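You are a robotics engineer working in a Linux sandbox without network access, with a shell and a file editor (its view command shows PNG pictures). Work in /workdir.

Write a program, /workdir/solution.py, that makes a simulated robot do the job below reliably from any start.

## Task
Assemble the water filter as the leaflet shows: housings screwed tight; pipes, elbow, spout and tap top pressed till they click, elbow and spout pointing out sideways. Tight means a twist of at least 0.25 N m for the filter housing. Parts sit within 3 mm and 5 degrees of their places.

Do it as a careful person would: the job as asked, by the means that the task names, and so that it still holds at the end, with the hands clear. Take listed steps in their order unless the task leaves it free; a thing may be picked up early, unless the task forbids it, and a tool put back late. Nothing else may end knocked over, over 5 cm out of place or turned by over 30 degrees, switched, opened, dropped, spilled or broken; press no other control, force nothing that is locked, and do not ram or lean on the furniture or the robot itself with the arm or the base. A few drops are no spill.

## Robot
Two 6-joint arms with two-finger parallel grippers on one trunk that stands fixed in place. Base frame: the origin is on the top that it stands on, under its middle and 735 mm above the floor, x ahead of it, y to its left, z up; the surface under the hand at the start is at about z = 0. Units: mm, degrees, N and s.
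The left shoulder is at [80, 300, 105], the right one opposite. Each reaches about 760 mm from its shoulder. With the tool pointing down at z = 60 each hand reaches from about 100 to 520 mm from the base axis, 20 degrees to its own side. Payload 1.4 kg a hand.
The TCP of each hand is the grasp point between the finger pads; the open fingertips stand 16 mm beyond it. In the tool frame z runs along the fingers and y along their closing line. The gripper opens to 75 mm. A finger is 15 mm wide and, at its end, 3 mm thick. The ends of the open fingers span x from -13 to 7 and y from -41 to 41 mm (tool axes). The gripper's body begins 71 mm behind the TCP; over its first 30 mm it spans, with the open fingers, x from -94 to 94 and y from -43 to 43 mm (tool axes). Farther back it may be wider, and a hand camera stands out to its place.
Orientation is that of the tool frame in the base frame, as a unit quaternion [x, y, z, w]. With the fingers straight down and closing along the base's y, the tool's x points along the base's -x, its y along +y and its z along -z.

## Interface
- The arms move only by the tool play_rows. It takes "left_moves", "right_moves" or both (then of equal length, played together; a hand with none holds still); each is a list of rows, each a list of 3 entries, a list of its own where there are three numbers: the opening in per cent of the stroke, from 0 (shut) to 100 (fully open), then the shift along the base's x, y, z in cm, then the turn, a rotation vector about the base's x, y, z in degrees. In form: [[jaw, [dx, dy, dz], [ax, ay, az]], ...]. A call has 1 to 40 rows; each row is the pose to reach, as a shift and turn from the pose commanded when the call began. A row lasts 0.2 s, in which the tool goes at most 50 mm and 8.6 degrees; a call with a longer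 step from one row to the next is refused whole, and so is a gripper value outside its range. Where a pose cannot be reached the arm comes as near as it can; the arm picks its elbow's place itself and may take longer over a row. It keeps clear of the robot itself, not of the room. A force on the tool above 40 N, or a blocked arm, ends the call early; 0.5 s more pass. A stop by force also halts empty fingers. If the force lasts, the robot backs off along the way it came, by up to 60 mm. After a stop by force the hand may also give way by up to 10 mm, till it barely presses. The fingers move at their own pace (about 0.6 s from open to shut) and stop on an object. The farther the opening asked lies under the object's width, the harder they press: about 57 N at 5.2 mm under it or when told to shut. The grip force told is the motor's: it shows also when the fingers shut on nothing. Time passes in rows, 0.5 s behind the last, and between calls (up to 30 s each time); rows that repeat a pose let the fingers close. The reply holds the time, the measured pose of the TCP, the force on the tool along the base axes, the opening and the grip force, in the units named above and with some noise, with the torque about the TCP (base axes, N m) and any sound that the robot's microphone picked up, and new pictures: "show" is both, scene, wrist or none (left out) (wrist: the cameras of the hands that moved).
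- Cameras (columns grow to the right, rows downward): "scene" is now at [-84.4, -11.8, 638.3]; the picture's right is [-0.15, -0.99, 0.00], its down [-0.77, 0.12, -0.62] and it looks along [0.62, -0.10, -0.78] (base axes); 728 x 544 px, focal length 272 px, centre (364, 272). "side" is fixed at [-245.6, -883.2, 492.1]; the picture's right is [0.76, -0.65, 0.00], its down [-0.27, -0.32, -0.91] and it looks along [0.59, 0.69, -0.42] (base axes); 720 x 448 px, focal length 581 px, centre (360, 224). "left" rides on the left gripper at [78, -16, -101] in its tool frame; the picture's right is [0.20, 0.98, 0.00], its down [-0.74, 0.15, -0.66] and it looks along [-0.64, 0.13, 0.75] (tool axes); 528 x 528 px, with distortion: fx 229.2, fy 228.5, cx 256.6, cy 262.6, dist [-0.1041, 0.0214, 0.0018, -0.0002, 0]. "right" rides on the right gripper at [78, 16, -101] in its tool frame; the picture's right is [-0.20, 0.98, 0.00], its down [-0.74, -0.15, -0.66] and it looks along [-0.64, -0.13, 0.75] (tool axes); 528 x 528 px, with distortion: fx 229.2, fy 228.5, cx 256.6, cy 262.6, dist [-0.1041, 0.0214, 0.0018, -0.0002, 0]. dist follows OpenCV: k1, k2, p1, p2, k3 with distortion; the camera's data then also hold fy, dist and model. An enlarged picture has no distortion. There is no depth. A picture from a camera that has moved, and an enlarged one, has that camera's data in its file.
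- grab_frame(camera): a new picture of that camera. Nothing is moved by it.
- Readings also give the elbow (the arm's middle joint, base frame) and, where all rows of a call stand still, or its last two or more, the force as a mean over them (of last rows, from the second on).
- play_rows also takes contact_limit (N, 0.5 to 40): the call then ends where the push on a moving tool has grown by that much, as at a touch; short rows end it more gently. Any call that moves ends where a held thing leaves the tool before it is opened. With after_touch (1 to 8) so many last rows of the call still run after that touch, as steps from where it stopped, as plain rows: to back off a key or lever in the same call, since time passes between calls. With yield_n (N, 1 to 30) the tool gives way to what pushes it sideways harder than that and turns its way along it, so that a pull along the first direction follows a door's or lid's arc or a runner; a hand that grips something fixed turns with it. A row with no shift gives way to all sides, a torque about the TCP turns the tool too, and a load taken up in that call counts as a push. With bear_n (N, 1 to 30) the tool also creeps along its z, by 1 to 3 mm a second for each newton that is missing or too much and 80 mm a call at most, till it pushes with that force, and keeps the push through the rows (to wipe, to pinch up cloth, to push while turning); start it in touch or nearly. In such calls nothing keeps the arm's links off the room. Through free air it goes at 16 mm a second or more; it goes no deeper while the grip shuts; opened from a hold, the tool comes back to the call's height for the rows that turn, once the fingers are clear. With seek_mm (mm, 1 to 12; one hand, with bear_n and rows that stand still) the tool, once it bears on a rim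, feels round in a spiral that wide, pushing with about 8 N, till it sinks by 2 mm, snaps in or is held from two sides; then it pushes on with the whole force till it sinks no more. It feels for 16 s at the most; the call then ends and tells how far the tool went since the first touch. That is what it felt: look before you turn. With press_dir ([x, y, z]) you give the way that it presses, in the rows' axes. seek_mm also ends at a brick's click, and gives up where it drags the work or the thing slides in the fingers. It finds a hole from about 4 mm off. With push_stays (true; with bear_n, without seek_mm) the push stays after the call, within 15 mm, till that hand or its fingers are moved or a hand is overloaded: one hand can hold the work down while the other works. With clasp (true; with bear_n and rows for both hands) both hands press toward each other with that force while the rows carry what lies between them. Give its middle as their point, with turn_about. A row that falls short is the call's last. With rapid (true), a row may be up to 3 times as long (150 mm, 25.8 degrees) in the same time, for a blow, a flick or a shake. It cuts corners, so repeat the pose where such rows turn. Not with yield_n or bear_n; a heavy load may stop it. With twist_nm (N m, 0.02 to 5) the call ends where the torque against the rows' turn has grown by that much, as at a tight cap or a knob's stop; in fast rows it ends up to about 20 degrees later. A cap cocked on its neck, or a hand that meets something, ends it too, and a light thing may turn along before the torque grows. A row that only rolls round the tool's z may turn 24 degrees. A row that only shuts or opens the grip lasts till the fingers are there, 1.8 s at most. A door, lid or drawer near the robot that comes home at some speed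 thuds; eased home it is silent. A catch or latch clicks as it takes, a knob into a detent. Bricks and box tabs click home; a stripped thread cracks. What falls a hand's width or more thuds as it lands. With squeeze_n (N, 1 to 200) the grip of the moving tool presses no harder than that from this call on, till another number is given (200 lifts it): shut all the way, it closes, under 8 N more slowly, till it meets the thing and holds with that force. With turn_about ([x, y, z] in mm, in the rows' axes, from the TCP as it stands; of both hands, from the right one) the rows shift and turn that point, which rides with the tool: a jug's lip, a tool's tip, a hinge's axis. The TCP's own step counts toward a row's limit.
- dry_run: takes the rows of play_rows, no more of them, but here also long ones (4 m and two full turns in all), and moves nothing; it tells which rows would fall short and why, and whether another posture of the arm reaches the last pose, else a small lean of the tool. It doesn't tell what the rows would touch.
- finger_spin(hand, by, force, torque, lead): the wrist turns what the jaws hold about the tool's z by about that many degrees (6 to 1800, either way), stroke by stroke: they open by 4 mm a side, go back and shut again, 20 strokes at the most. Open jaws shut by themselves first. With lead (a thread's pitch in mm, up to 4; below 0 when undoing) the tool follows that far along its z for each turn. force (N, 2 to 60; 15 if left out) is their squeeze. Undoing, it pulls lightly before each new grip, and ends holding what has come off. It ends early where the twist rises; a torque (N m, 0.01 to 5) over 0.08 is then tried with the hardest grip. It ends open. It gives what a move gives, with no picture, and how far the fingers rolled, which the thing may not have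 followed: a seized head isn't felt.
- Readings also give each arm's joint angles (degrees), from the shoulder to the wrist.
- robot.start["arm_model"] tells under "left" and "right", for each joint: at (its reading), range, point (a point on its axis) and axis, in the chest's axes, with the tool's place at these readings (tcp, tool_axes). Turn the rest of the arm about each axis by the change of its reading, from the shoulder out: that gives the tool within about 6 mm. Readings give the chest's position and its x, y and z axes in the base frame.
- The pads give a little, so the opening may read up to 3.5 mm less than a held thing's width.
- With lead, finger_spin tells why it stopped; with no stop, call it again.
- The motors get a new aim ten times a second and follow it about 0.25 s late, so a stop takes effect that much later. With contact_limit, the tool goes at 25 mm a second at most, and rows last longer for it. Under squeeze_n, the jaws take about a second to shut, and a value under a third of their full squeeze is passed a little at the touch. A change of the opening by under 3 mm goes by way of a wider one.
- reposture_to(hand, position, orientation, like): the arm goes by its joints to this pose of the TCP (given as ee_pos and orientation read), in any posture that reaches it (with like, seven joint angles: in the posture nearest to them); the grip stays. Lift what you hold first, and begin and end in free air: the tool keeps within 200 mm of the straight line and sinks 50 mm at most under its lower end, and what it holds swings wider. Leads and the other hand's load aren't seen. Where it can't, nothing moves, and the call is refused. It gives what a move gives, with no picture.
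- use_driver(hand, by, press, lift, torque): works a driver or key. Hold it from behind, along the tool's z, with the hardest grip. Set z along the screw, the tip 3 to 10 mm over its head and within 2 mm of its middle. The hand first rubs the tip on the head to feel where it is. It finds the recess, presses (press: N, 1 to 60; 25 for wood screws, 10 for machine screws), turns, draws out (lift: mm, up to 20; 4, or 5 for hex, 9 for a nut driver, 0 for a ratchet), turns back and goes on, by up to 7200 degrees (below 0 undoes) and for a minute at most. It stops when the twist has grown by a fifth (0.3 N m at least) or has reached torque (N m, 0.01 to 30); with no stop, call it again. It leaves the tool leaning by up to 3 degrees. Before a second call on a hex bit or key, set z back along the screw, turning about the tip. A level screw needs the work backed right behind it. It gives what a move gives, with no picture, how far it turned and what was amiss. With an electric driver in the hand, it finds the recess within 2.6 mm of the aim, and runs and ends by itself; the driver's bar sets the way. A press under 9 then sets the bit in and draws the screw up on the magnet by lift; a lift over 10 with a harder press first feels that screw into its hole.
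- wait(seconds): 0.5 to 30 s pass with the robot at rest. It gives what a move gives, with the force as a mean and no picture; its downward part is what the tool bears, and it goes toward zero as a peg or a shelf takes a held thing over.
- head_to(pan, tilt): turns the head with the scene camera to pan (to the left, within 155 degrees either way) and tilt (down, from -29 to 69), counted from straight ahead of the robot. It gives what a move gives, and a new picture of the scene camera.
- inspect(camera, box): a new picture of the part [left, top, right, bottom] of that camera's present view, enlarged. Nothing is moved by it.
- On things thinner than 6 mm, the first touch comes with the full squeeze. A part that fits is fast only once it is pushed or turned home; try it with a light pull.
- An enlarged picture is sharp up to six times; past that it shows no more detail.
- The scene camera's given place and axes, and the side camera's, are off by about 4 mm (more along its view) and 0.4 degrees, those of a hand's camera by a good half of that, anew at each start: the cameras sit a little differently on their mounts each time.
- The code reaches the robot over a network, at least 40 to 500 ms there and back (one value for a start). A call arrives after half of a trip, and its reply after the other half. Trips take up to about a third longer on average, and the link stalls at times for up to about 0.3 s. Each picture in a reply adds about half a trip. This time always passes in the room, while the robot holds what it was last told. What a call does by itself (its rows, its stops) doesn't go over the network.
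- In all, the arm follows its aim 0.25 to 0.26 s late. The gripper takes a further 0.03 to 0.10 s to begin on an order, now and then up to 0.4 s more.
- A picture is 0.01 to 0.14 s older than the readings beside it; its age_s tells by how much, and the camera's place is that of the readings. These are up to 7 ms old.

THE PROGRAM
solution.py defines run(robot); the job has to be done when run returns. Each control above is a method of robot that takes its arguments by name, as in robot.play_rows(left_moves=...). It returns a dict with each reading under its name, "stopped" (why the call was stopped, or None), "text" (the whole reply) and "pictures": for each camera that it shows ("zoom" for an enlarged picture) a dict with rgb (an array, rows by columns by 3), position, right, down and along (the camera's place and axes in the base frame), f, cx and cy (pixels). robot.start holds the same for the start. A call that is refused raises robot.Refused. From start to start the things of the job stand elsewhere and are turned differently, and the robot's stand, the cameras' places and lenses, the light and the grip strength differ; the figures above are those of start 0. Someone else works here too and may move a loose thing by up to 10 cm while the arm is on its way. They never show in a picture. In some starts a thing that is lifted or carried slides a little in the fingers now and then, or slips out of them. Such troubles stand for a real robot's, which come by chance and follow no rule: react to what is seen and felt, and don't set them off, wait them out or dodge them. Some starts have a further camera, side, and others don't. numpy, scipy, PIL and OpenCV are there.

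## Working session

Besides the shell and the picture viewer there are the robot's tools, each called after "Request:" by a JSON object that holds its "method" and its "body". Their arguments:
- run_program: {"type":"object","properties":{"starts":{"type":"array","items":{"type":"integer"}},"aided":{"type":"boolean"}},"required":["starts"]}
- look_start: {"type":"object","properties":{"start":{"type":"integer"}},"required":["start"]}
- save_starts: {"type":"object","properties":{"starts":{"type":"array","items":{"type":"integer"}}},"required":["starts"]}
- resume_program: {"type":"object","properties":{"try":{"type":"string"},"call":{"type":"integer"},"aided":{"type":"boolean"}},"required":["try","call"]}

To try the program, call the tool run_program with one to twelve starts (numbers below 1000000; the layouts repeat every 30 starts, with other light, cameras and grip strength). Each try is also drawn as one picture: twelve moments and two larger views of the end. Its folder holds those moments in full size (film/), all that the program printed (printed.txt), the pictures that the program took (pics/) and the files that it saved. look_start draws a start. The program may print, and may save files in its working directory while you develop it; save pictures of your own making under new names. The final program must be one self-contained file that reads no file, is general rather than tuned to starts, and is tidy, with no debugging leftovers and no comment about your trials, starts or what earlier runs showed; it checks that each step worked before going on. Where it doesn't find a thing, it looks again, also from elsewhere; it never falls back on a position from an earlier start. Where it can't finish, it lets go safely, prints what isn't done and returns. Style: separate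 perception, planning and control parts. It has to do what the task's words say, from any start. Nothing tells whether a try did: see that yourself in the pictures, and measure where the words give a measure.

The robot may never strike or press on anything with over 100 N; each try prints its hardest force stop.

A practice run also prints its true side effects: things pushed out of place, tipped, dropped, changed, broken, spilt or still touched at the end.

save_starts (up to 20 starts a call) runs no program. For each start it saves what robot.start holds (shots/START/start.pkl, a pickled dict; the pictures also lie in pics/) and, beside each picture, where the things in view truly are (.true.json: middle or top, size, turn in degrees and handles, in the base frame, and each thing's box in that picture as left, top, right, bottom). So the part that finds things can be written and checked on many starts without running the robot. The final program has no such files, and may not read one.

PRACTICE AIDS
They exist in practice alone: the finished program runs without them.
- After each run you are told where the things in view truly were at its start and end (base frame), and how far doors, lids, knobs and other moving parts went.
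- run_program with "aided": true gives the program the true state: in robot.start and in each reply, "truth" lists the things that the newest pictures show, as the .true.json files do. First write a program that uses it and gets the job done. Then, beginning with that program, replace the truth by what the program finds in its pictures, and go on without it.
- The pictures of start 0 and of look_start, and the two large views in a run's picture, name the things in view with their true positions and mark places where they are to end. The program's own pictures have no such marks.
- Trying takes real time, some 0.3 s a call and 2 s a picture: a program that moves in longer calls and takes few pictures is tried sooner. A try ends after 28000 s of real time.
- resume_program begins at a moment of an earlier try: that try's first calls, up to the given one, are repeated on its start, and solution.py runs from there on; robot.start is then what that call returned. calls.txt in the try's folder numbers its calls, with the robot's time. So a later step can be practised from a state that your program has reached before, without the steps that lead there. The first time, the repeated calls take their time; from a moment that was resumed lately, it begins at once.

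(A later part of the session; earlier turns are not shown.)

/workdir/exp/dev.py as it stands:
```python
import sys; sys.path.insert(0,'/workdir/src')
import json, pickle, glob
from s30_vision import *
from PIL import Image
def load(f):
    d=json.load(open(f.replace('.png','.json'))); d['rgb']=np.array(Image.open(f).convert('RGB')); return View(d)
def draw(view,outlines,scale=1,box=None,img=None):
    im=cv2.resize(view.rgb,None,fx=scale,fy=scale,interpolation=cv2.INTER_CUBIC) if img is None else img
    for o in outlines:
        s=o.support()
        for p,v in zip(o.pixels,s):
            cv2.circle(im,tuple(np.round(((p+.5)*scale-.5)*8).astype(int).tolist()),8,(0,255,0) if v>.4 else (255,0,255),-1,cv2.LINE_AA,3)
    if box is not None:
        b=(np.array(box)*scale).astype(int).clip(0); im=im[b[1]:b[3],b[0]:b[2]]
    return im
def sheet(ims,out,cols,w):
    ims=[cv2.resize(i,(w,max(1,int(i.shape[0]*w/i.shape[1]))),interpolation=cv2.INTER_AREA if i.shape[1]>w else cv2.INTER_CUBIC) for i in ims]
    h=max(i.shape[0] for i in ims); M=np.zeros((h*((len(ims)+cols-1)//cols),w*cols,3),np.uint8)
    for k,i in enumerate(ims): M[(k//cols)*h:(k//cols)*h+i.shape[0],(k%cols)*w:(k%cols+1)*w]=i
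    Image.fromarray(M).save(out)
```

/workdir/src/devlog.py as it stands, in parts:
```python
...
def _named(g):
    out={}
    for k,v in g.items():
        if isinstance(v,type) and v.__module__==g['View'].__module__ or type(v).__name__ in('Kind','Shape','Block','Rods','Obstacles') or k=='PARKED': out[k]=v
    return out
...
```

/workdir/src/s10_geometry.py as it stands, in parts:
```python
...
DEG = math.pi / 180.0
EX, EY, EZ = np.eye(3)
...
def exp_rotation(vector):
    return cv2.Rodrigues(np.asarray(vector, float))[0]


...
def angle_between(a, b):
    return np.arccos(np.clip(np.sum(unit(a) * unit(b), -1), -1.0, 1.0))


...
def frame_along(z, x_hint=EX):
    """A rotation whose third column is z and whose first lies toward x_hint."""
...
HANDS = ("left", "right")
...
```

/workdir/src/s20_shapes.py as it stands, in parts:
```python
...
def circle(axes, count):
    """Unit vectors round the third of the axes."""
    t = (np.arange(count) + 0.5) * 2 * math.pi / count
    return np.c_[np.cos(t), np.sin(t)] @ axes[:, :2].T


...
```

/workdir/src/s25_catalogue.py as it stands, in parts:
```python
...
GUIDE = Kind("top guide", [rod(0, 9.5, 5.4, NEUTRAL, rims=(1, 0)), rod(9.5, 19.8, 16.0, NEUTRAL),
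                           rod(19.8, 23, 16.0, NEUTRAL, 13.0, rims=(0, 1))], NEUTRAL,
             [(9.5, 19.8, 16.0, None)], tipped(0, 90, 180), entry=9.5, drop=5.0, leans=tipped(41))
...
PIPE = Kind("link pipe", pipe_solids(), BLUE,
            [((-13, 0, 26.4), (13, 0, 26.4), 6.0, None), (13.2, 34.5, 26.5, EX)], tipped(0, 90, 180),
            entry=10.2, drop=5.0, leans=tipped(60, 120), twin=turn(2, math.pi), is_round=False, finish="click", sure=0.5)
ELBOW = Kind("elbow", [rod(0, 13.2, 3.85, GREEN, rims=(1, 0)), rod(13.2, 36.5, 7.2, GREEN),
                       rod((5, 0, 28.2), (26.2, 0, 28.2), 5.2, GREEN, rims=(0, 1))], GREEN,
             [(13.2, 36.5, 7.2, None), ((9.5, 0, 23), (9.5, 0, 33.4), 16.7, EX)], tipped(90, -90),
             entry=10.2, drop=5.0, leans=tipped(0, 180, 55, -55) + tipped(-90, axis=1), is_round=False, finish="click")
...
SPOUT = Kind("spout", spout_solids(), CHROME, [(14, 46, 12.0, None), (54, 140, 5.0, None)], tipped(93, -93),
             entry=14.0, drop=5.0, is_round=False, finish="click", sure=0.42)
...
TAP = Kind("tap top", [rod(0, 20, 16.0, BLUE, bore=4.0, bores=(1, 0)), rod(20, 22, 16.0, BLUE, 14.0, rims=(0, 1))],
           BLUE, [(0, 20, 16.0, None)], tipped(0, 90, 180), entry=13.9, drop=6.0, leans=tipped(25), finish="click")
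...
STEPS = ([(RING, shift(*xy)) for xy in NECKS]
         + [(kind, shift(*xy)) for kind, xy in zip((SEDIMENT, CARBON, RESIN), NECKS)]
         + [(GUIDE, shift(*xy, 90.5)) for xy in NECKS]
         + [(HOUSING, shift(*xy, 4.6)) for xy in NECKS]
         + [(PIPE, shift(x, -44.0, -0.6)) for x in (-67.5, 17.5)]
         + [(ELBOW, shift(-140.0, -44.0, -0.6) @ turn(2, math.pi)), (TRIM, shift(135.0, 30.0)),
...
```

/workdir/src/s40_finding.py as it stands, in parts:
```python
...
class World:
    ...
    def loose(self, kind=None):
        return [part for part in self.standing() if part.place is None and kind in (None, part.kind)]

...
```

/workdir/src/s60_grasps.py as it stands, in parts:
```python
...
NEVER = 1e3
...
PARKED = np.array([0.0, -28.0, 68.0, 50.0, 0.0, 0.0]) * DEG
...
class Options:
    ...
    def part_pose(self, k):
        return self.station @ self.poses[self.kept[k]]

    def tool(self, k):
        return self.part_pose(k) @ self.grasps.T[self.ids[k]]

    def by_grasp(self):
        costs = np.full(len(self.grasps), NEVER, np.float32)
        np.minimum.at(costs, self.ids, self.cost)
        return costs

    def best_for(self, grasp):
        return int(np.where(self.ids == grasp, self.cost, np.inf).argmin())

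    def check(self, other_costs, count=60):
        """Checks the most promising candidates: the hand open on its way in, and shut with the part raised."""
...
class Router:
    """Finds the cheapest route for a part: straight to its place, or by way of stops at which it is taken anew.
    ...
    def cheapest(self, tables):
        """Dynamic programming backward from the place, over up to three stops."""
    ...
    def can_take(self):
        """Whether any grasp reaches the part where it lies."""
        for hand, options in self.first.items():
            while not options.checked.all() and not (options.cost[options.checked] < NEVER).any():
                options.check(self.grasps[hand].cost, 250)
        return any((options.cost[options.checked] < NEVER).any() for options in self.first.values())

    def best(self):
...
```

View /workdir/v/m.png

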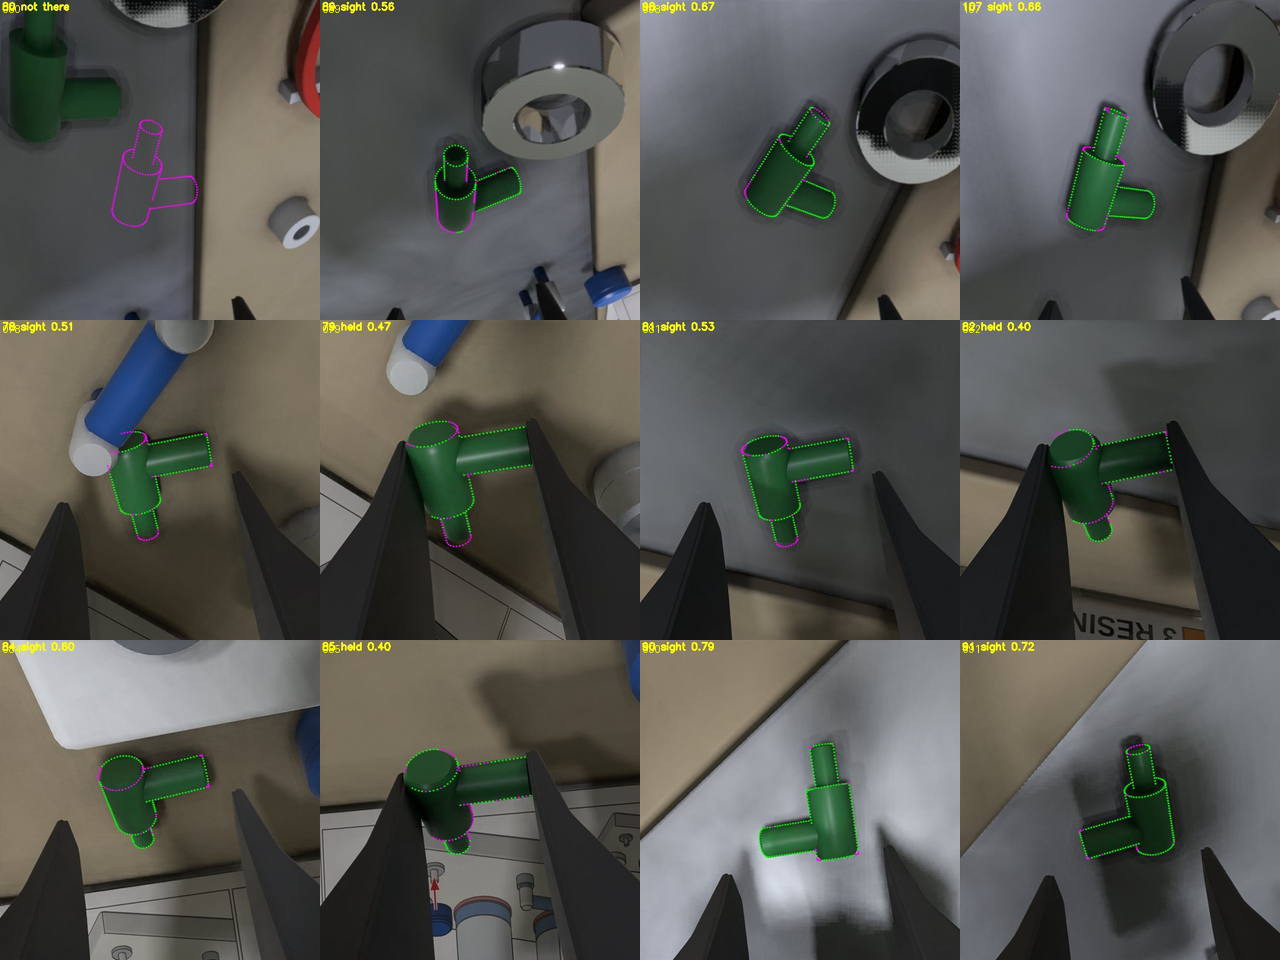

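```bash
cd /workdir && cat > exp/ck.py <<'E'
import os,sys
os.environ['OMP_NUM_THREADS']=os.environ['OPENBLAS_NUM_THREADS']='1'
sys.path.insert(0,'/workdir/src'); os.chdir('/workdir/exp')
import numpy as np, pickle
np.set_printoptions(precision=1,suppress=True,linewidth=170)
import s90_job as J
from s90_job import *
import devlog
def load(path):
    g=vars(J); names=devlog._named(g)
    names.update({k:v for k,v in g.items() if isinstance(v,type)})
    class R: Refused=RuntimeError
    names['robot']=R(); names['none']={}
    class U(pickle.Unpickler):
        def persistent_load(s,k): return names[k]
        def find_class(s,m,n): return g[n] if n in g and isinstance(g[n],type) and 'numpy' not in m and 'scipy' not in m else super().find_class(m,n)
    return U(open('/workdir/runs/'+path,'rb')).load()
def route(R):
    leg=R.best()
    if leg is None: return 'NONE take=%s'%R.can_take()
    tables={(way,hand):np.array([stop[way][hand].by_grasp() for stop in R.stops]).reshape(-1,len(g)) for way in (0,1) for hand,g in R.grasps.items()}
    legs,cost=R.cheapest(tables); out=[f'{cost:.1f}']
    for hand,grasp,take,leave,_,_ in legs:
        d=lambda o:(lambda k:f"tilt{angle_between(o.tool(k)[:3,2],-EZ)/DEG:.0f} c{o.cost[k]:.1f} at{o.part_pose(k)[:3,3].round()} up{o.part_pose(k)[2,:3].round(1)}{'S' if o.seated else ''}")(o.best_for(grasp))
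        g=R.grasps[hand]
        out.append(f"  {hand} w{g.width[grasp]:.0f} gc{g.cost[grasp]:.1f} z{g.T[grasp][:3,2].round(1)}: {d(take[0]) if take[0] is not None else ''} > {d(leave[0])}")
    return '\n'.join(out)
E
cat > exp/r1.py <<'E'
from ck import *
for path in ('013_start2/ck/195.pkl','013_start9/ck/210.pkl'):
    job=load(path); W=job.world
    for a in job.arms.values(): a.q=PARKED
    p=W.loose(ELBOW)[0]; t=time.time()
    R=Router(W,job.arms,p,W.base@STEPS[14][1]); print(route(R),time.time()-t)
    for h in HANDS:
        o=R.last[h]; g=R.grasps[h]
        while not o.checked.all(): o.check(np.zeros(len(g)),250)
        ok=np.nonzero(o.cost<NEVER)[0]
        print(h,len(g),len(o.cost),len(ok))
        for k in ok[np.argsort(o.cost[ok]+g.cost[o.ids[ok]])][::max(1,len(ok)//12)]: print('   ',g.width[o.ids[k]],g.T[o.ids[k]][:3,2],g.T[o.ids[k]][:3,1],round(o.cost[k],1),round(g.cost[o.ids[k]],1))
E
cd exp && python3 r1.py
```

```text
27.7
  right w33 gc1.6 z[0. 1. 0.]: tilt2 c0.2 at[ 484. -195.   20.] up[-0. -1. -0.] > tilt0 c0.0 at[196.  -3.   7.] up[ 0. -1.  0.]
  left w33 gc2.2 z[ 0.   0.9 -0.5]: tilt30 c2.4 at[196.  -3.   7.] up[ 0. -1.  0.] > tilt60 c2.9 at[309. 242.  47.] up[ 0. -0.  1.]S
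  left w14 gc2.1 z[-0.6  0.  -0.8]: tilt37 c1.1 at[309. 242.  47.] up[ 0. -0.  1.]S > tilt37 c1.1 at[309. 242.  47.] up[0. 0. 1.]S 1.101027011871338
left 874 184 62
    14.4 [ 0.  0. -1.] [0. 1. 0.] 0.0 1.3
    14.4 [-0.3  0.  -1. ] [0. 1. 0.] 0.1 1.3
    14.4 [-0.3  0.  -1. ] [0. 1. 0.] 0.1 1.5
    14.4 [-0.6  0.  -0.8] [0. 1. 0.] 0.6 1.4
    14.4 [-0.1  0.  -1. ] [0. 1. 0.] 0.0 2.3
    14.4 [-0.7  0.  -0.7] [0. 1. 0.] 0.9 1.7
    14.4 [ 0.4 -0.2 -0.9] [0.5 0.9 0. ] 0.6 2.2
    14.4 [-0.7  0.  -0.7] [0. 1. 0.] 0.9 2.1
    14.4 [-0.6  0.  -0.8] [-0. -1.  0.] 2.0 1.2
    33.4 [ 0.  -0.7 -0.7] [1. 0. 0.] 2.2 1.6
    33.4 [ 0.  -0.8 -0.6] [1. 0. 0.] 3.3 1.6
    33.4 [ 0.  -0.8 -0.6] [1. 0. 0.] 3.2 2.2
    14.4 [-0.9  0.  -0.5] [0. 1. 0.] 4.6 1.8
right 874 73 0
NONE take=False 0.015536069869995117
left 874 173 12
    33.4 [ 0.   0.3 -1. ] [-1.  0.  0.] 0.8 1.5
    33.4 [ 0.   0.3 -1. ] [-1.  0.  0.] 0.7 1.8
    33.4 [ 0.   0.3 -1. ] [-1.  0.  0.] 0.6 2.4
    33.4 [ 0.   0.1 -1. ] [-1.  0.  0.] 1.6 1.5
    33.4 [ 0.  0. -1.] [-1.  0.  0.] 1.3 1.9
    33.4 [ 0.  0. -1.] [-1.  0.  0.] 1.6 1.5
    33.4 [ 0.   0.1 -1. ] [-1.  0.  0.] 1.3 1.9
    33.4 [ 0.  0. -1.] [-1.  0.  0.] 1.0 2.4
    33.4 [ 0.   0.1 -1. ] [-1.  0.  0.] 1.2 2.4
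    33.4 [ 0.  -0.1 -1. ] [-1.  0.  0.] 2.4 1.5
    33.4 [ 0.  -0.1 -1. ] [-1.  0.  0.] 2.3 1.9
    33.4 [ 0.  -0.1 -1. ] [-1.  0.  0.] 2.3 2.4
right 874 179 36
    14.4 [ 0.6 -0.  -0.8] [-0. -1.  0.] 0.7 1.5
    14.4 [ 0.6 -0.  -0.8] [-0. -1.  0.] 0.7 2.2
    14.4 [ 0.4 -0.3 -0.9] [-0.5 -0.9  0. ] 1.9 1.3
    14.4 [ 0.5 -0.3 -0.8] [-0.5 -0.9  0. ] 1.3 2.2
    14.4 [ 0.7 -0.  -0.7] [-0. -1.  0.] 2.3 1.6
    14.4 [ 0.6 -0.4 -0.7] [0.5 0.9 0. ] 2.1 2.1
    14.4 [ 0.7 -0.4 -0.6] [0.5 0.9 0. ] 3.8 1.2
    33.4 [ 0.  -0.6 -0.8] [1. 0. 0.] 3.4 2.4
    33.4 [ 0.  -0.7 -0.7] [1. 0. 0.] 3.9 2.2
    14.4 [ 0.8 -0.5 -0.4] [0.5 0.9 0. ] 5.1 1.8
    33.4 [ 0.  -0.9 -0.5] [1. 0. 0.] 6.0 1.6
    33.4 [ 0.  -0.9 -0.4] [1. 0. 0.] 6.1 2.1
```

```bash
cd /workdir && ls shots | tr '\n' ' '; ls shots/0 shots/0/pics; python3 - <<'E'
import json,glob
for s in range(20):
    f=glob.glob(f'shots/{s}/pics/*scene*.true.json')
    if not f: continue
    d=json.load(open(f[0]))
    things=d if isinstance(d,list) else d.get('things',d)
    b=[t for t in things if 'base' in t['name']]
    r=[t for t in things if 'seal' in t['name']]
    print(s,[(t['middle'],t.get('turn', t.get('turn_deg'))) for t in b], [t['middle'] for t in r][:1])
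E
cat exp/surv.py | head -40; cat exp/surv2.py | head -40
```

```text
0 1 10 11 12 13 14 15 16 17 18 19 2 3 4 5 6 7 8 9 shots/0:
pics
start.pkl

shots/0/pics:
000_left.json
000_left.png
000_left.true.json
000_right.json
000_right.png
000_right.true.json
000_scene.json
000_scene.png
000_scene.true.json
000_side.json
000_side.png
000_side.true.json
import sys; sys.path.insert(0,'/workdir/exp'); sys.path.insert(0,'/workdir/src')
from dev import *
from s40_finding import *
np.set_printoptions(suppress=True,linewidth=200,precision=1)
PARK=np.array([0,-35,65,50,0,0])*DEG
def truth(s):
    out={}
    for f in glob.glob(f'/workdir/shots/{s}/pics/*.true.json'):
        for t in json.load(open(f))['things']: out[(t['name'],tuple(t['centre']))]=t
    return list(out.values())
def prepare(s):
    L=pickle.load(open(f'/workdir/runs/008_start{s}/log.pkl','rb'))
    wide=View(L['wide']); rough=rough_board(wide); white=white_balance(wide,rough)
    wide=View(L['wide'],white); views=[View(t,white) for t in L['tiles']]
    for v in views+[wide]: v.screens=[arm_solid(h,PARK) for h in HANDS]
    board,corr=measure_board(views,rough)
    for v in views+[wide]: v.T=corr@v.told
    return wide,views,World(board),rough,corr
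if __name__=='__main__':
  for s in range(10):
    t0=time.time(); wide,views,W,rough,corr=prepare(s); t1=time.time()
    B=find_base(wide,views,W); tr=[t for t in truth(s) if t['name']=='filter base'][0]
    print(s,rough[:2,3],W.board[:2,3],wide.white.round(2).tolist(),(log_rotation(corr[:3,:3])/DEG),np.round(quality([Outline(v,BOARD,W.board) for v in views]),2).tolist(),'base',None if B is None else (apply(B,[0,0,-6.2])-tr['centre'],round(math.atan2(B[1,0],B[0,0])/DEG-tr['yaw'],1),round(angle_between(B[:3,2],EZ)/DEG,1),tr['tilt'],round(quality([Outline(v,BASE,B) for v in views])[0],2)),round(t1-t0,1),round(time.time()-t1,1))
from surv import *
NAMES={'seal ring':'red seal ring','top guide':'grey top guide','housing':'filter housing','link pipe':'blue link pipe','trim ring':'chrome trim ring'}
def picture(views,W,out):
    ims=[draw(v,[Outline(v,p.kind.shape,p.T,W.screens([p]),6) for p in W.parts]) for v in views]
    sheet([ims[i] for i in (1,3,5,7,0,2,4,6)],out,4,500)
if __name__=='__main__':
  for s in map(int,sys.argv[1:]):
    wide,views,W,rough,corr=prepare(s); W.set_base(find_base(wide,views,W)); F=Finder(views,W); tr=truth(s); line=[]; t00=time.time()
    want=missing_parts(W); F.add_missing()
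    for kind,n in want.items():
        got=W.loose(kind); cand=[t for t in tr if t['name']==NAMES.get(kind.name,kind.name)]
        o=[]
        for p in got:
            if cand:
                t=min(cand,key=lambda t:norm(p.middle-t['centre'])); tl=angle_between(p.T[:3,2],EZ)/DEG
                dt=min(abs(tl-t['tilt']),abs(180-tl-t['tilt'])) if kind is not PIPE and len(kind.twins)>1 else abs(tl-t['tilt'])
                o.append(f"{p.share:.2f}/{norm(p.middle-t['centre']):.0f}"+(f"/t{dt:.0f}" if dt>8 else ''))
            else: o.append(f"{p.share:.2f}")
        line.append(f"{kind.name.split()[0][:5]}[{' '.join(o+['MISS']*(n-len(got)))}]")
    print(s,' '.join(line),f'{time.time()-t00:.0f}s',flush=True)
    picture(views,W,f'v/s{s}.png'); pickle.dump((W.board,W.base,[(p.kind.name,p.T) for p in W.parts]),open(f'exp/world{s}.pkl','wb'))Traceback (most recent call last):
  File "<stdin>", line 9, in <module>
KeyError: 'middle'
```

```bash
cd /workdir && python3 - <<'E'
import json,glob
for s in range(20):
    out={}
    for f in glob.glob(f'shots/{s}/pics/*.true.json'):
        for t in json.load(open(f))['things']: out[(t['name'],tuple(t['centre']))]=t
    T=list(out.values())
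    b=[t for t in T if 'base' in t['name']][0]
    print(s,b['centre'],b['yaw'],b.get('tilt'),'|',' '.join(f"{t['name'].split()[-1][:4]}{t['centre'][0]:.0f},{t['centre'][1]:.0f}"+(f"/{t['tilt']:.0f}" if t.get('tilt',0)>3 else '') for t in T if t is not b))
E
```

```text
0 [315.0, -148.0, 41.0] 166.0 1 | ring270,-323 cart452,213 guid196,301/40 ring270,-408 cart175,109 guid228,382 ring270,-493 cart164,183/90 guid412,109 ring311,-578 hous310,79 hous176,16 hous412,396 pipe175,-310 pipe175,-418
1 [350.0, 102.0, 43.0] -90.0 0 | ring270,-123 cart231,523 guid222,321 ring270,-208 cart524,209 guid176,217 ring270,-293 cart196,439 guid397,493 ring481,28 hous407,591 hous505,515 hous513,278 pipe191,171/180 pipe332,-150/90
2 [350.0, 102.0, 43.0] -90.0 0 | ring270,-123 cart541,506 guid338,464 ring270,-208 cart228,129 guid226,213 ring270,-293 cart152,415/90 guid443,593 ring464,-305 hous188,339 hous537,195 hous535,423 pipe188,-150 pipe434,-239
3 [310.0, -137.0, 41.0] 1.0 1 | ring270,-423 cart160,201/90 guid325,35 ring270,-508 cart528,-136 guid196,107/41 ring270,-593 cart399,-9 guid544,-46 ring387,-416 hous525,115 hous178,9 hous400,295 pipe376,-491 pipe189,-308/180
4 [350.0, -98.0, 43.0] -90.0 0 | ring270,-323 cart191,316 guid329,369/41 ring270,-408 cart470,-172 guid167,94/180 ring270,-499/36 cart151,171/90 guid254,325/40 ring371,-554/32 hous504,271 hous512,22 hous436,169 pipe494,-524 pipe267,-588
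5 [350.0, 202.0, 43.0] -90.0 0 | ring270,-23 cart502,588 guid214,663/41 ring270,-108 cart358,674 guid505,479 ring270,-193 cart383,547 guid187,298 ring380,-284 hous473,314 hous140,561/90 hous431,632 pipe460,85 pipe174,45
6 [265.0, -55.0, 41.0] 166.0 1 | ring220,-273 cart136,204 guid328,293 ring220,-358 cart479,264 guid251,138 ring220,-443 cart352,89 guid129,362 ring395,-383 hous378,461/90 hous208,481/90 hous356,190 pipe305,-283 pipe323,-442
7 [276.0, 14.0, 40.0] 2.0 1 | ring270,-123 cart151,129/90 guid194,358 ring270,-208 cart289,127 guid416,388 ring270,-293 cart514,507 guid542,383 ring150,-362 hous411,541 hous425,311 hous285,586 pipe427,-318 pipe498,-109
8 [350.0, 2.0, 43.0] -90.0 0 | ring270,-223 cart252,423 guid418,472 ring270,-308 cart477,56 guid536,374 ring270,-393 cart224,251 guid512,471/90 ring163,-174 hous346,342 hous514,282 hous483,153 pipe197,-413 pipe477,-67
9 [245.0, -9.0, 40.0] -18.0 1 | ring270,-223 cart229,145 guid532,401 ring270,-308 cart245,481 guid475,411 ring270,-393 cart151,376/90 guid232,266 ring232,-461/22 hous529,279 hous393,482 hous513,167 pipe389,-328 pipe419,-496
10 [350.0, 102.0, 43.0] -90.0 0 | ring270,-123 cart183,396 guid545,459 ring270,-208 cart222,228 guid263,452 ring270,-293 cart414,310 guid518,352 ring373,-265 hous463,497 hous183,510 hous282,547 pipe453,-115 pipe381,-383/90
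11 [350.0, 2.0, 43.0] -90.0 0 | ring270,-223 cart462,76 guid508,277 ring270,-308 cart394,241 guid221,416 ring270,-393 cart169,140/90 guid243,250 ring458,7 hous182,348 hous370,388 hous529,87 pipe191,-87 pipe201,-287
12 [358.0, -87.0, 43.0] -90.0 0 | ring277,-312 cart516,272 guid232,223 ring277,-397 cart551,205 guid207,347 ring277,-482 cart497,70 guid197,-83/90 ring490,-594 hous537,345 hous365,233 hous381,330 pipe206,-175/113 pipe267,-560
13 [350.0, 2.0, 43.0] -90.0 0 | ring270,-223 cart474,6 guid202,256 ring270,-308 cart164,0/90 guid185,53/40 ring270,-393 cart527,317 guid229,378 ring213,-119/29 hous263,485 hous359,360 hous391,488 pipe203,-192 pipe424,-324
14 [350.0, -98.0, 43.0] -90.0 0 | ring270,-323 cart183,282 guid437,313 ring270,-408 cart310,315 guid404,160 ring270,-493 cart279,395 guid200,203 ring498,-603 hous509,40 hous183,50 hous534,207 pipe465,-205 pipe496,-336
15 [544.0, 95.0, 43.0] 179.0 0 | ring270,-223 cart247,37 guid377,475 ring270,-308 cart300,385 ring270,-393 cart310,160 guid540,289 ring168,-269 hous219,531/90 hous445,312 hous518,221 pipe401,-94 pipe328,17 elbo487,-403/90
16 [350.0, 52.0, 43.0] -90.0 0 | ring270,-173 cart161,320/90 guid458,266 ring270,-258 cart173,258 guid440,538 ring270,-343 cart529,216 guid236,523/90 ring181,-225 hous303,589/90 hous433,436 hous132,79/90 pipe411,-253 pipe195,-358
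17 [263.0, -126.0, 40.0] -176.0 1 | ring270,-423 cart198,246 guid380,264/40 ring270,-508 cart409,69 guid508,133 ring270,-593 cart184,62 guid170,145/180 ring142,-397 hous397,176 hous541,213 hous539,62 pipe417,-683 pipe180,-256
18 [374.0, 13.0, 43.0] -89.0 0 | ring270,-223 cart194,510/90 guid324,406 ring270,-308 cart545,112 guid171,93/41 ring270,-393 cart199,228 guid265,79 ring450,-279 hous458,451 hous461,236 hous174,365 pipe181,-242 pipe177,-373
19 [350.0, -48.0, 43.0] -90.0 0 | ring270,-273 cart358,304 guid201,324/90 ring270,-358 cart433,258 guid539,231 ring270,-443 cart168,47/90 guid301,453/180 ring445,-383 hous330,194 hous529,368 hous542,-16 pipe174,-340 pipe210,-187/87
```

```bash
cd /workdir && sed -n 1,220p src/s20_shapes.py | grep -v '^\s*$' | head -215
```

```text
from s10_geometry import *  #DEV
# ======================================================================================
# SHAPES: every part is a set of round solids, which is all that the edge fitter needs.
# ======================================================================================
ANY, NEUTRAL, RED, GREEN, BLUE, ORANGE, WHITE, BLACK, CHROME = range(9)
def circle(axes, count):
    """Unit vectors round the third of the axes."""
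    t = (np.arange(count) + 0.5) * 2 * math.pi / count
    return np.c_[np.cos(t), np.sin(t)] @ axes[:, :2].T
def rod(a, b, radius, tint, end_radius=None, bore=0.0, rims=(1, 1), bores=(1, 1), clear=False):
    """A cylinder or cone from a to b; a number stands for a point on the z axis."""
    a, b = (np.array([0.0, 0.0, p]) if np.isscalar(p) else np.array(p, float) for p in (a, b))
    return dict(a=a, b=b, ra=radius, rb=radius if end_radius is None else end_radius, bore=bore,
                tint=tint, rims=rims, bores=bores if bore else (0, 0), clear=clear)
class Rods:
    """Round solids as arrays, for sight lines and distances."""
    def __init__(self, a, b, radius, bore):
        self.a, self.b = np.reshape(a, (-1, 3)), np.reshape(b, (-1, 3))
        self.radius, self.bore = np.asarray(radius, float), np.asarray(bore, float)
        self.length, self.axis = norm(self.b - self.a), unit(self.b - self.a)
    @staticmethod
    def of(solids):
        return Rods(*([solid[key] for solid in solids] for key in ("a", "b", "ra", "bore")))
    def moved(self, T):
        return Rods(apply(T, self.a), apply(T, self.b), self.radius, self.bore)
    def grown(self, margin):
        return Rods(self.a - margin * self.axis, self.b + margin * self.axis, self.radius + margin, self.bore)
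    def subset(self, keep):
        return Rods(self.a[keep], self.b[keep], self.radius[keep], self.bore[keep])
    def hide(self, points, eye):
        """Which points lie behind a solid, seen from the eye."""
        if not len(self.a) or not len(points):
            return np.zeros(len(points), bool)
        ray, start = points - eye, eye - self.a
        along, height = ray @ self.axis.T, np.sum(start * self.axis, 1)
        along = np.where(np.abs(along) < 1e-6, 1e-6, along)
        t0, t1 = -height / along, (self.length - height) / along
        a = np.maximum(np.sum(ray * ray, 1)[:, None] - along ** 2, 1e-9)
        middle = -(ray @ start.T - along * height) / a
        miss = np.sum(start * start, 1) - height ** 2 - a * middle ** 2
        half = np.sqrt(np.maximum(self.radius ** 2 - miss, 0.0) / a)
        enter = np.maximum(np.maximum(np.minimum(t0, t1), middle - half), 0.0)
        leave = np.minimum(np.minimum(np.maximum(t0, t1), middle + half), 1.0)
        hole = np.sqrt(np.maximum(self.bore ** 2 - miss, 0.0) / a)
        return ((leave > enter) & ((enter < middle - hole) | (leave > middle + hole))).any(1)
    def distance(self, points):
        """Signed distance of points (n, 3) from the nearest solid."""
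        height = points @ self.axis.T - np.sum(self.a * self.axis, 1)
        square = np.sum(points ** 2, 1)[:, None] - 2 * points @ self.a.T + np.sum(self.a ** 2, 1)
        radial = np.sqrt(np.maximum(square - height ** 2, 0.0))
        hollow = np.where(self.bore > 8.0, self.bore, np.where(self.bore > 0.0, self.bore + 2.5, -1e3))
        out = np.maximum(radial - self.radius, hollow - radial)
        over = np.abs(height - self.length / 2) - self.length / 2
        return (np.sqrt(np.maximum(out, 0.0) ** 2 + np.maximum(over, 0.0) ** 2)
                + np.minimum(np.maximum(out, over), 0.0)).min(1)
    def hulls(self):
        """For each solid, points that span it."""
        rims = [radius * circle(frame_along(axis), 16) for radius, axis in zip(self.radius, self.axis)]
        return [np.r_[a + rim, b + rim] for a, b, rim in zip(self.a, self.b, rims)]
    def bounds(self):
        spread = self.radius[:, None] * np.sqrt(np.maximum(1.0 - self.axis ** 2, 0.0))
        return (np.minimum(self.a, self.b) - spread).min(0), (np.maximum(self.a, self.b) + spread).max(0)
class Block:
    """A convex solid, by its corners and as the half spaces normal . x <= offset."""
    def __init__(self, corners, planes=None):
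        self.corners = np.asarray(corners, float)
        if planes is None:
            faces = np.unique(ConvexHull(self.corners).equations.round(5), axis=0)
            planes = faces[:, :3], -faces[:, 3]
        self.normals, self.offsets = planes
    @staticmethod
    def box(low, high):
        return Block(list(itertools.product(*zip(low, high))))
    def moved(self, T):
        normals = self.normals @ T[:3, :3].T
        return Block(apply(T, self.corners), (normals, self.offsets + normals @ T[:3, 3]))
    def hide(self, points, eye):
        speed, room = (points - eye) @ self.normals.T, self.offsets - self.normals @ eye
        t = room / np.where(np.abs(speed) < 1e-9, 1e-9, speed)
        return np.where(speed < -1e-9, t, 0.0).max(1).clip(0.0) < np.where(speed < -1e-9, 1.0, t).min(1).clip(None, 1.0)
    def distance(self, points):
        return (self.normals @ points.T - self.offsets[:, None]).max(0)
    def hulls(self):
        return [self.corners]
    def bounds(self):
        return self.corners.min(0), self.corners.max(0)
class Obstacles:
    """A set of Rods and Blocks."""
    def __init__(self, solids):
        self.solids = list(solids)
        self.low, self.high = np.array([solid.bounds() for solid in self.solids]).transpose(1, 0, 2)
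    def gaps(self, points, radii=0.0, far=25.0):
        """The gap between each sphere (..., 3) and the nearest solid, up to far."""
        flat = points.reshape(-1, 3)
        gaps = np.full(len(flat), float(far))
        if not len(flat):
            return gaps.reshape(points.shape[:-1])
        radii = np.broadcast_to(radii, points.shape[:-1]).ravel()
        low, high = ((flat.T + sign * (radii + far)).astype(np.float32) for sign in (-1, 1))
        for k in np.nonzero((self.low < high.max(1)).all(1) & (self.high > low.min(1)).all(1))[0]:
            a, b = self.low[k].astype(np.float32), self.high[k].astype(np.float32)
            near = np.nonzero((low[2] < b[2]) & (low[1] < b[1]) & (high[1] > a[1])
                              & (low[0] < b[0]) & (high[0] > a[0]))[0]
            if len(near):
                gaps[near] = np.minimum(gaps[near], self.solids[k].distance(flat[near]) - radii[near])
        return gaps.reshape(points.shape[:-1])
def thinned(points, spacing):
    """A subset that leaves none of the points farther away than spacing."""
    chosen, gaps = [], norm(points - points.mean(0)) + 1e3
    while gaps.max() > spacing:
        chosen.append(gaps.argmax())
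        gaps = np.minimum(gaps, norm(points - points[chosen[-1]]))
    return points[chosen]
class Shape:
    """The solids of a part, and its straight edges as (a, b, outward, tint)."""
    def __init__(self, solids, lines=(), blocks=()):
        self.solids, self.lines, self.blocks = solids, lines, blocks
        get = lambda key: np.array([s[key] for s in solids])
        self.rods = Rods(get("a"), get("b"), (get("ra") + get("rb")) / 2, get("bore"))
        solid = ~get("clear")
        self.opaque = Rods(self.rods.a, self.rods.b, np.minimum(get("ra"), get("rb")), get("bore")).subset(solid)
        self._samples = {}
        self.tints = set(get("tint").tolist())
        self.skin = np.concatenate([a + t * (b - a) + radial * (ra + t * (rb - ra))
                                    for a, b, ra, rb in zip(get("a"), get("b"), get("ra"), get("rb"))
                                    for radial in [circle(frame_along(b - a), max(8, int(1.5 * ra)))]
                                    for t in np.linspace(0.0, 1.0, 2 + round(norm(b - a) / 6))])
        self.middle = (self.skin.max(0) + self.skin.min(0)) / 2
        self.reach = norm(self.skin - self.middle).max()
    def samples(self, step):
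        """Points on the creases, and stations along the round sides."""
        if step not in self._samples:
            creases, sides = [], []
            for s in self.solids:
                length, F = norm(s["b"] - s["a"]), frame_along(s["b"] - s["a"])
                for end, centre, outer, cap in ((0, s["a"], s["ra"], -F[:, 2]), (1, s["b"], s["rb"], F[:, 2])):
                    for radius, way, used in ((outer, 1.0, s["rims"][end]), (s["bore"], -1.0, s["bores"][end])):
                        if used:
                            n = max(8, int(2 * math.pi * radius / step))
                            radial = circle(F, n)
                            creases.append(np.c_[centre + radius * radial, np.cross(F[:, 2], radial), way * radial,
                                                 np.tile(cap, (n, 1)), np.full(n, s["tint"])])
                n = max(1, round(length / step))
                if length > 1.8:
                    t = ((np.arange(n) + 0.5) / n)[:, None]
                    sides.append(np.c_[s["a"] + t * (s["b"] - s["a"]), np.tile(F[:, 2], (n, 1)),
                                       s["ra"] + t * (s["rb"] - s["ra"]), np.full(n, (s["rb"] - s["ra"]) / length),
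                                       np.full(n, s["tint"])])
            for a, b, outward, cap, tint in self.lines:
                a, b = np.array(a, float), np.array(b, float)
                n = max(2, int(norm(b - a) / step / 2))
                creases.append(np.c_[a + ((np.arange(n) + 0.5) / n)[:, None] * (b - a),
                                     np.tile(np.r_[unit(b - a), outward, cap, tint], (n, 1))])
            c, s = np.concatenate(creases), np.concatenate(sides)
            self._samples[step] = (
                dict(point=c[:, :3], tangent=c[:, 3:6], side=c[:, 6:9], cap=c[:, 9:12], tint=c[:, 12].astype(int)),
                dict(centre=s[:, :3], axis=s[:, 3:6], radius=s[:, 6:7], slope=s[:, 7:8], tint=s[:, 8].astype(int)))
        return self._samples[step]
    def outline(self, eye, step):
        """The edges seen from the eye (part frame): points, tangents, outward directions, tints, and
        whether they bound the solid."""
        crease, side = self.samples(step)
        sight = unit(eye - crease["point"])
        side_seen, cap_seen = np.sum(sight * crease["side"], 1) > 0, np.sum(sight * crease["cap"], 1) > 0
        keep = side_seen | cap_seen
        to_eye = eye - side["centre"]
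        to_eye = to_eye - side["axis"] * np.sum(to_eye * side["axis"], 1, keepdims=True)
        cosine = np.minimum(side["radius"] / np.maximum(norm(to_eye)[:, None], 1e-6), 1.0)
        front, across = unit(to_eye) * cosine, np.cross(side["axis"], unit(to_eye)) * np.sqrt(1 - cosine ** 2)
        seen = np.tile(cosine[:, 0] < 0.9, 2)
        radial = np.r_[front + across, front - across][seen]
        twice = lambda v: np.concatenate([v, v])[seen]
        points = np.r_[crease["point"][keep], twice(side["centre"]) + twice(side["radius"]) * radial]
        tangents = np.r_[crease["tangent"][keep], unit(twice(side["axis"]) + twice(side["slope"]) * radial)]
        outward = np.r_[unit(crease["side"] + crease["cap"])[keep], radial]
        lift = np.r_[crease["side"][keep] * 0.4, radial * 0.4]
        tints = np.r_[crease["tint"][keep], twice(side["tint"])]
        bounds = np.r_[(side_seen != cap_seen)[keep], np.ones(len(radial), bool)]
        probe = points + lift + 0.6 * unit(eye - points)
        hidden = self.opaque.hide(probe, eye)
        for block in self.blocks:
            hidden |= block.hide(probe, eye)
        return tuple(v[~hidden] for v in (points, tangents, outward, tints, bounds))
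```

```bash
cd /workdir/exp && cat > rest1.py <<'E'
from ck import *
def com(kind):
    r=kind.shape.rods; v=(r.radius**2-r.bore**2)*r.length
    return ((r.a+r.b)/2).T@v/v.sum()
def dense(kind):
    return np.concatenate([e+ra*circle(frame_along(s['b']-s['a']),180) for s in kind.shape.solids for e,ra in ((s['a'],s['ra']),(s['b'],s['rb']))])
from scipy.optimize import minimize
for kind in (ELBOW,SPOUT,GUIDE,PIPE,TAP):
    c=com(kind); P=dense(kind)-c
    for R in kind.rests+kind.leans:
        f=lambda x:-(P@(exp_rotation(np.r_[x,0]*DEG)@R[:3,:3])[2]).min()
        r=minimize(f,[0.,0.],method='Nelder-Mead',options=dict(initial_simplex=[[0,0],[1,0],[0,1]],xatol=1e-3))
        u=(exp_rotation(np.r_[r.x,0]*DEG)@R[:3,:3])[2]
        print(kind.name,R[2,:3],'->',u.round(3).tolist(),'pitch %.1f roll %.1f'%(math.acos(np.clip(u[2],-1,1))/DEG,math.atan2(u[0],u[1])/DEG),'h %.1f'%r.fun)
E
python3 rest1.py; grep -n "def " ../src/s30_vision.py
```

```text
elbow [0. 1. 0.] -> [-0.077, 0.997, -0.0] pitch 90.0 roll -4.4 h 6.9
elbow [ 0. -1.  0.] -> [-0.077, -0.997, 0.0] pitch 90.0 roll -175.6 h 6.9
elbow [0. 0. 1.] -> [-0.223, -0.71, -0.668] pitch 131.9 roll -162.6 h 12.7
elbow [ 0.  0. -1.] -> [0.0, 0.0, -1.0] pitch 180.0 roll 0.0 h 12.5
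elbow [0.  0.8 0.6] -> [-0.077, 0.997, 0.0] pitch 90.0 roll -4.4 h 6.9
elbow [ 0.  -0.8  0.6] -> [-0.077, -0.997, -0.0] pitch 90.0 roll -175.6 h 6.9
elbow [1. 0. 0.] -> [1.0, 0.0, 0.0] pitch 90.0 roll 90.0 h 11.7
spout [ 0.   1.  -0.1] -> [-0.01, 0.999, -0.053] pitch 93.0 roll -0.6 h 10.2
spout [ 0.  -1.  -0.1] -> [-0.01, -0.999, -0.053] pitch 93.0 roll -179.4 h 10.2
top guide [0. 0. 1.] -> [0.0, 0.0, 1.0] pitch 0.0 roll 0.0 h 15.2
top guide [0. 1. 0.] -> [0.0, 1.0, 0.0] pitch 90.0 roll 0.0 h 16.0
top guide [ 0.  0. -1.] -> [0.0, 0.0, -1.0] pitch 180.0 roll 0.0 h 7.8
top guide [0.  0.7 0.8] -> [0.0, 0.667, 0.745] pitch 41.9 roll 0.0 h 14.9
link pipe [0. 0. 1.] -> [0.0, 0.0, 1.0] pitch 0.0 roll 0.0 h 22.6
link pipe [0. 1. 0.] -> [0.0, 1.0, 0.0] pitch 90.0 roll 0.0 h 6.5
link pipe [ 0.  0. -1.] -> [0.0, 0.0, -1.0] pitch 180.0 roll 0.0 h 11.9
link pipe [0.  0.9 0.5] -> [0.0, 1.0, -0.0] pitch 90.0 roll 0.0 h 6.5
link pipe [ 0.   0.9 -0.5] -> [-0.0, 1.0, 0.0] pitch 90.0 roll -0.0 h 6.5
tap top [0. 0. 1.] -> [0.0, 0.0, 1.0] pitch 0.0 roll 0.0 h 10.9
tap top [0. 1. 0.] -> [0.0, 1.0, 0.0] pitch 90.0 roll 0.0 h 16.0
tap top [ 0.  0. -1.] -> [0.0, 0.0, -1.0] pitch 180.0 roll 0.0 h 11.1
tap top [0.  0.4 0.9] -> [-0.0, 0.0, 1.0] pitch 0.0 roll -47.3 h 10.9
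10:def ramp(value, low, high):
17:    def __init__(self, picture, white=(1.0, 1.0, 1.0)):
31:    def eye(self):
34:    def halved(self):
43:    def project(self, points):
56:    def rays(self, pixels):
62:    def on_plane(self, pixels, height):
66:    def pixel_size(self, point):
70:    def table_scale(self):
74:    def inside(self, pixels, border=2):
77:    def hidden(self, points, screens=()):
84:    def covered(self, solids, grow=2):
92:    def made(self, key, make):
97:    def release(self, name):
100:    def colours(self):
103:    def gradients(self):
104:        def make():
111:    def tint(self, tint):
114:    def edge_maps(self, spread):
116:        def crests():
127:        def make():
138:def saturate(strength):
144:def tint_likeness(colours, tint):
165:def sample(image, pixels):
173:    def __init__(self, view, shape, T, screens=(), spacing=5.0):
196:    def __len__(self):
199:    def edges(self, span):
224:    def support(self, slack=1.5):
231:    def lengths(self):
235:    def rate(self, support):
248:    def tally(self, slack=1.5):
254:    def search(self, shifts, maps):
267:def information(shift_mm, turn_deg, axes=np.eye(3)):
275:def fit_pose(T, outlines_at, expected, firmness, widths=(6.0, 3.0, 1.5, 1.0)):
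```

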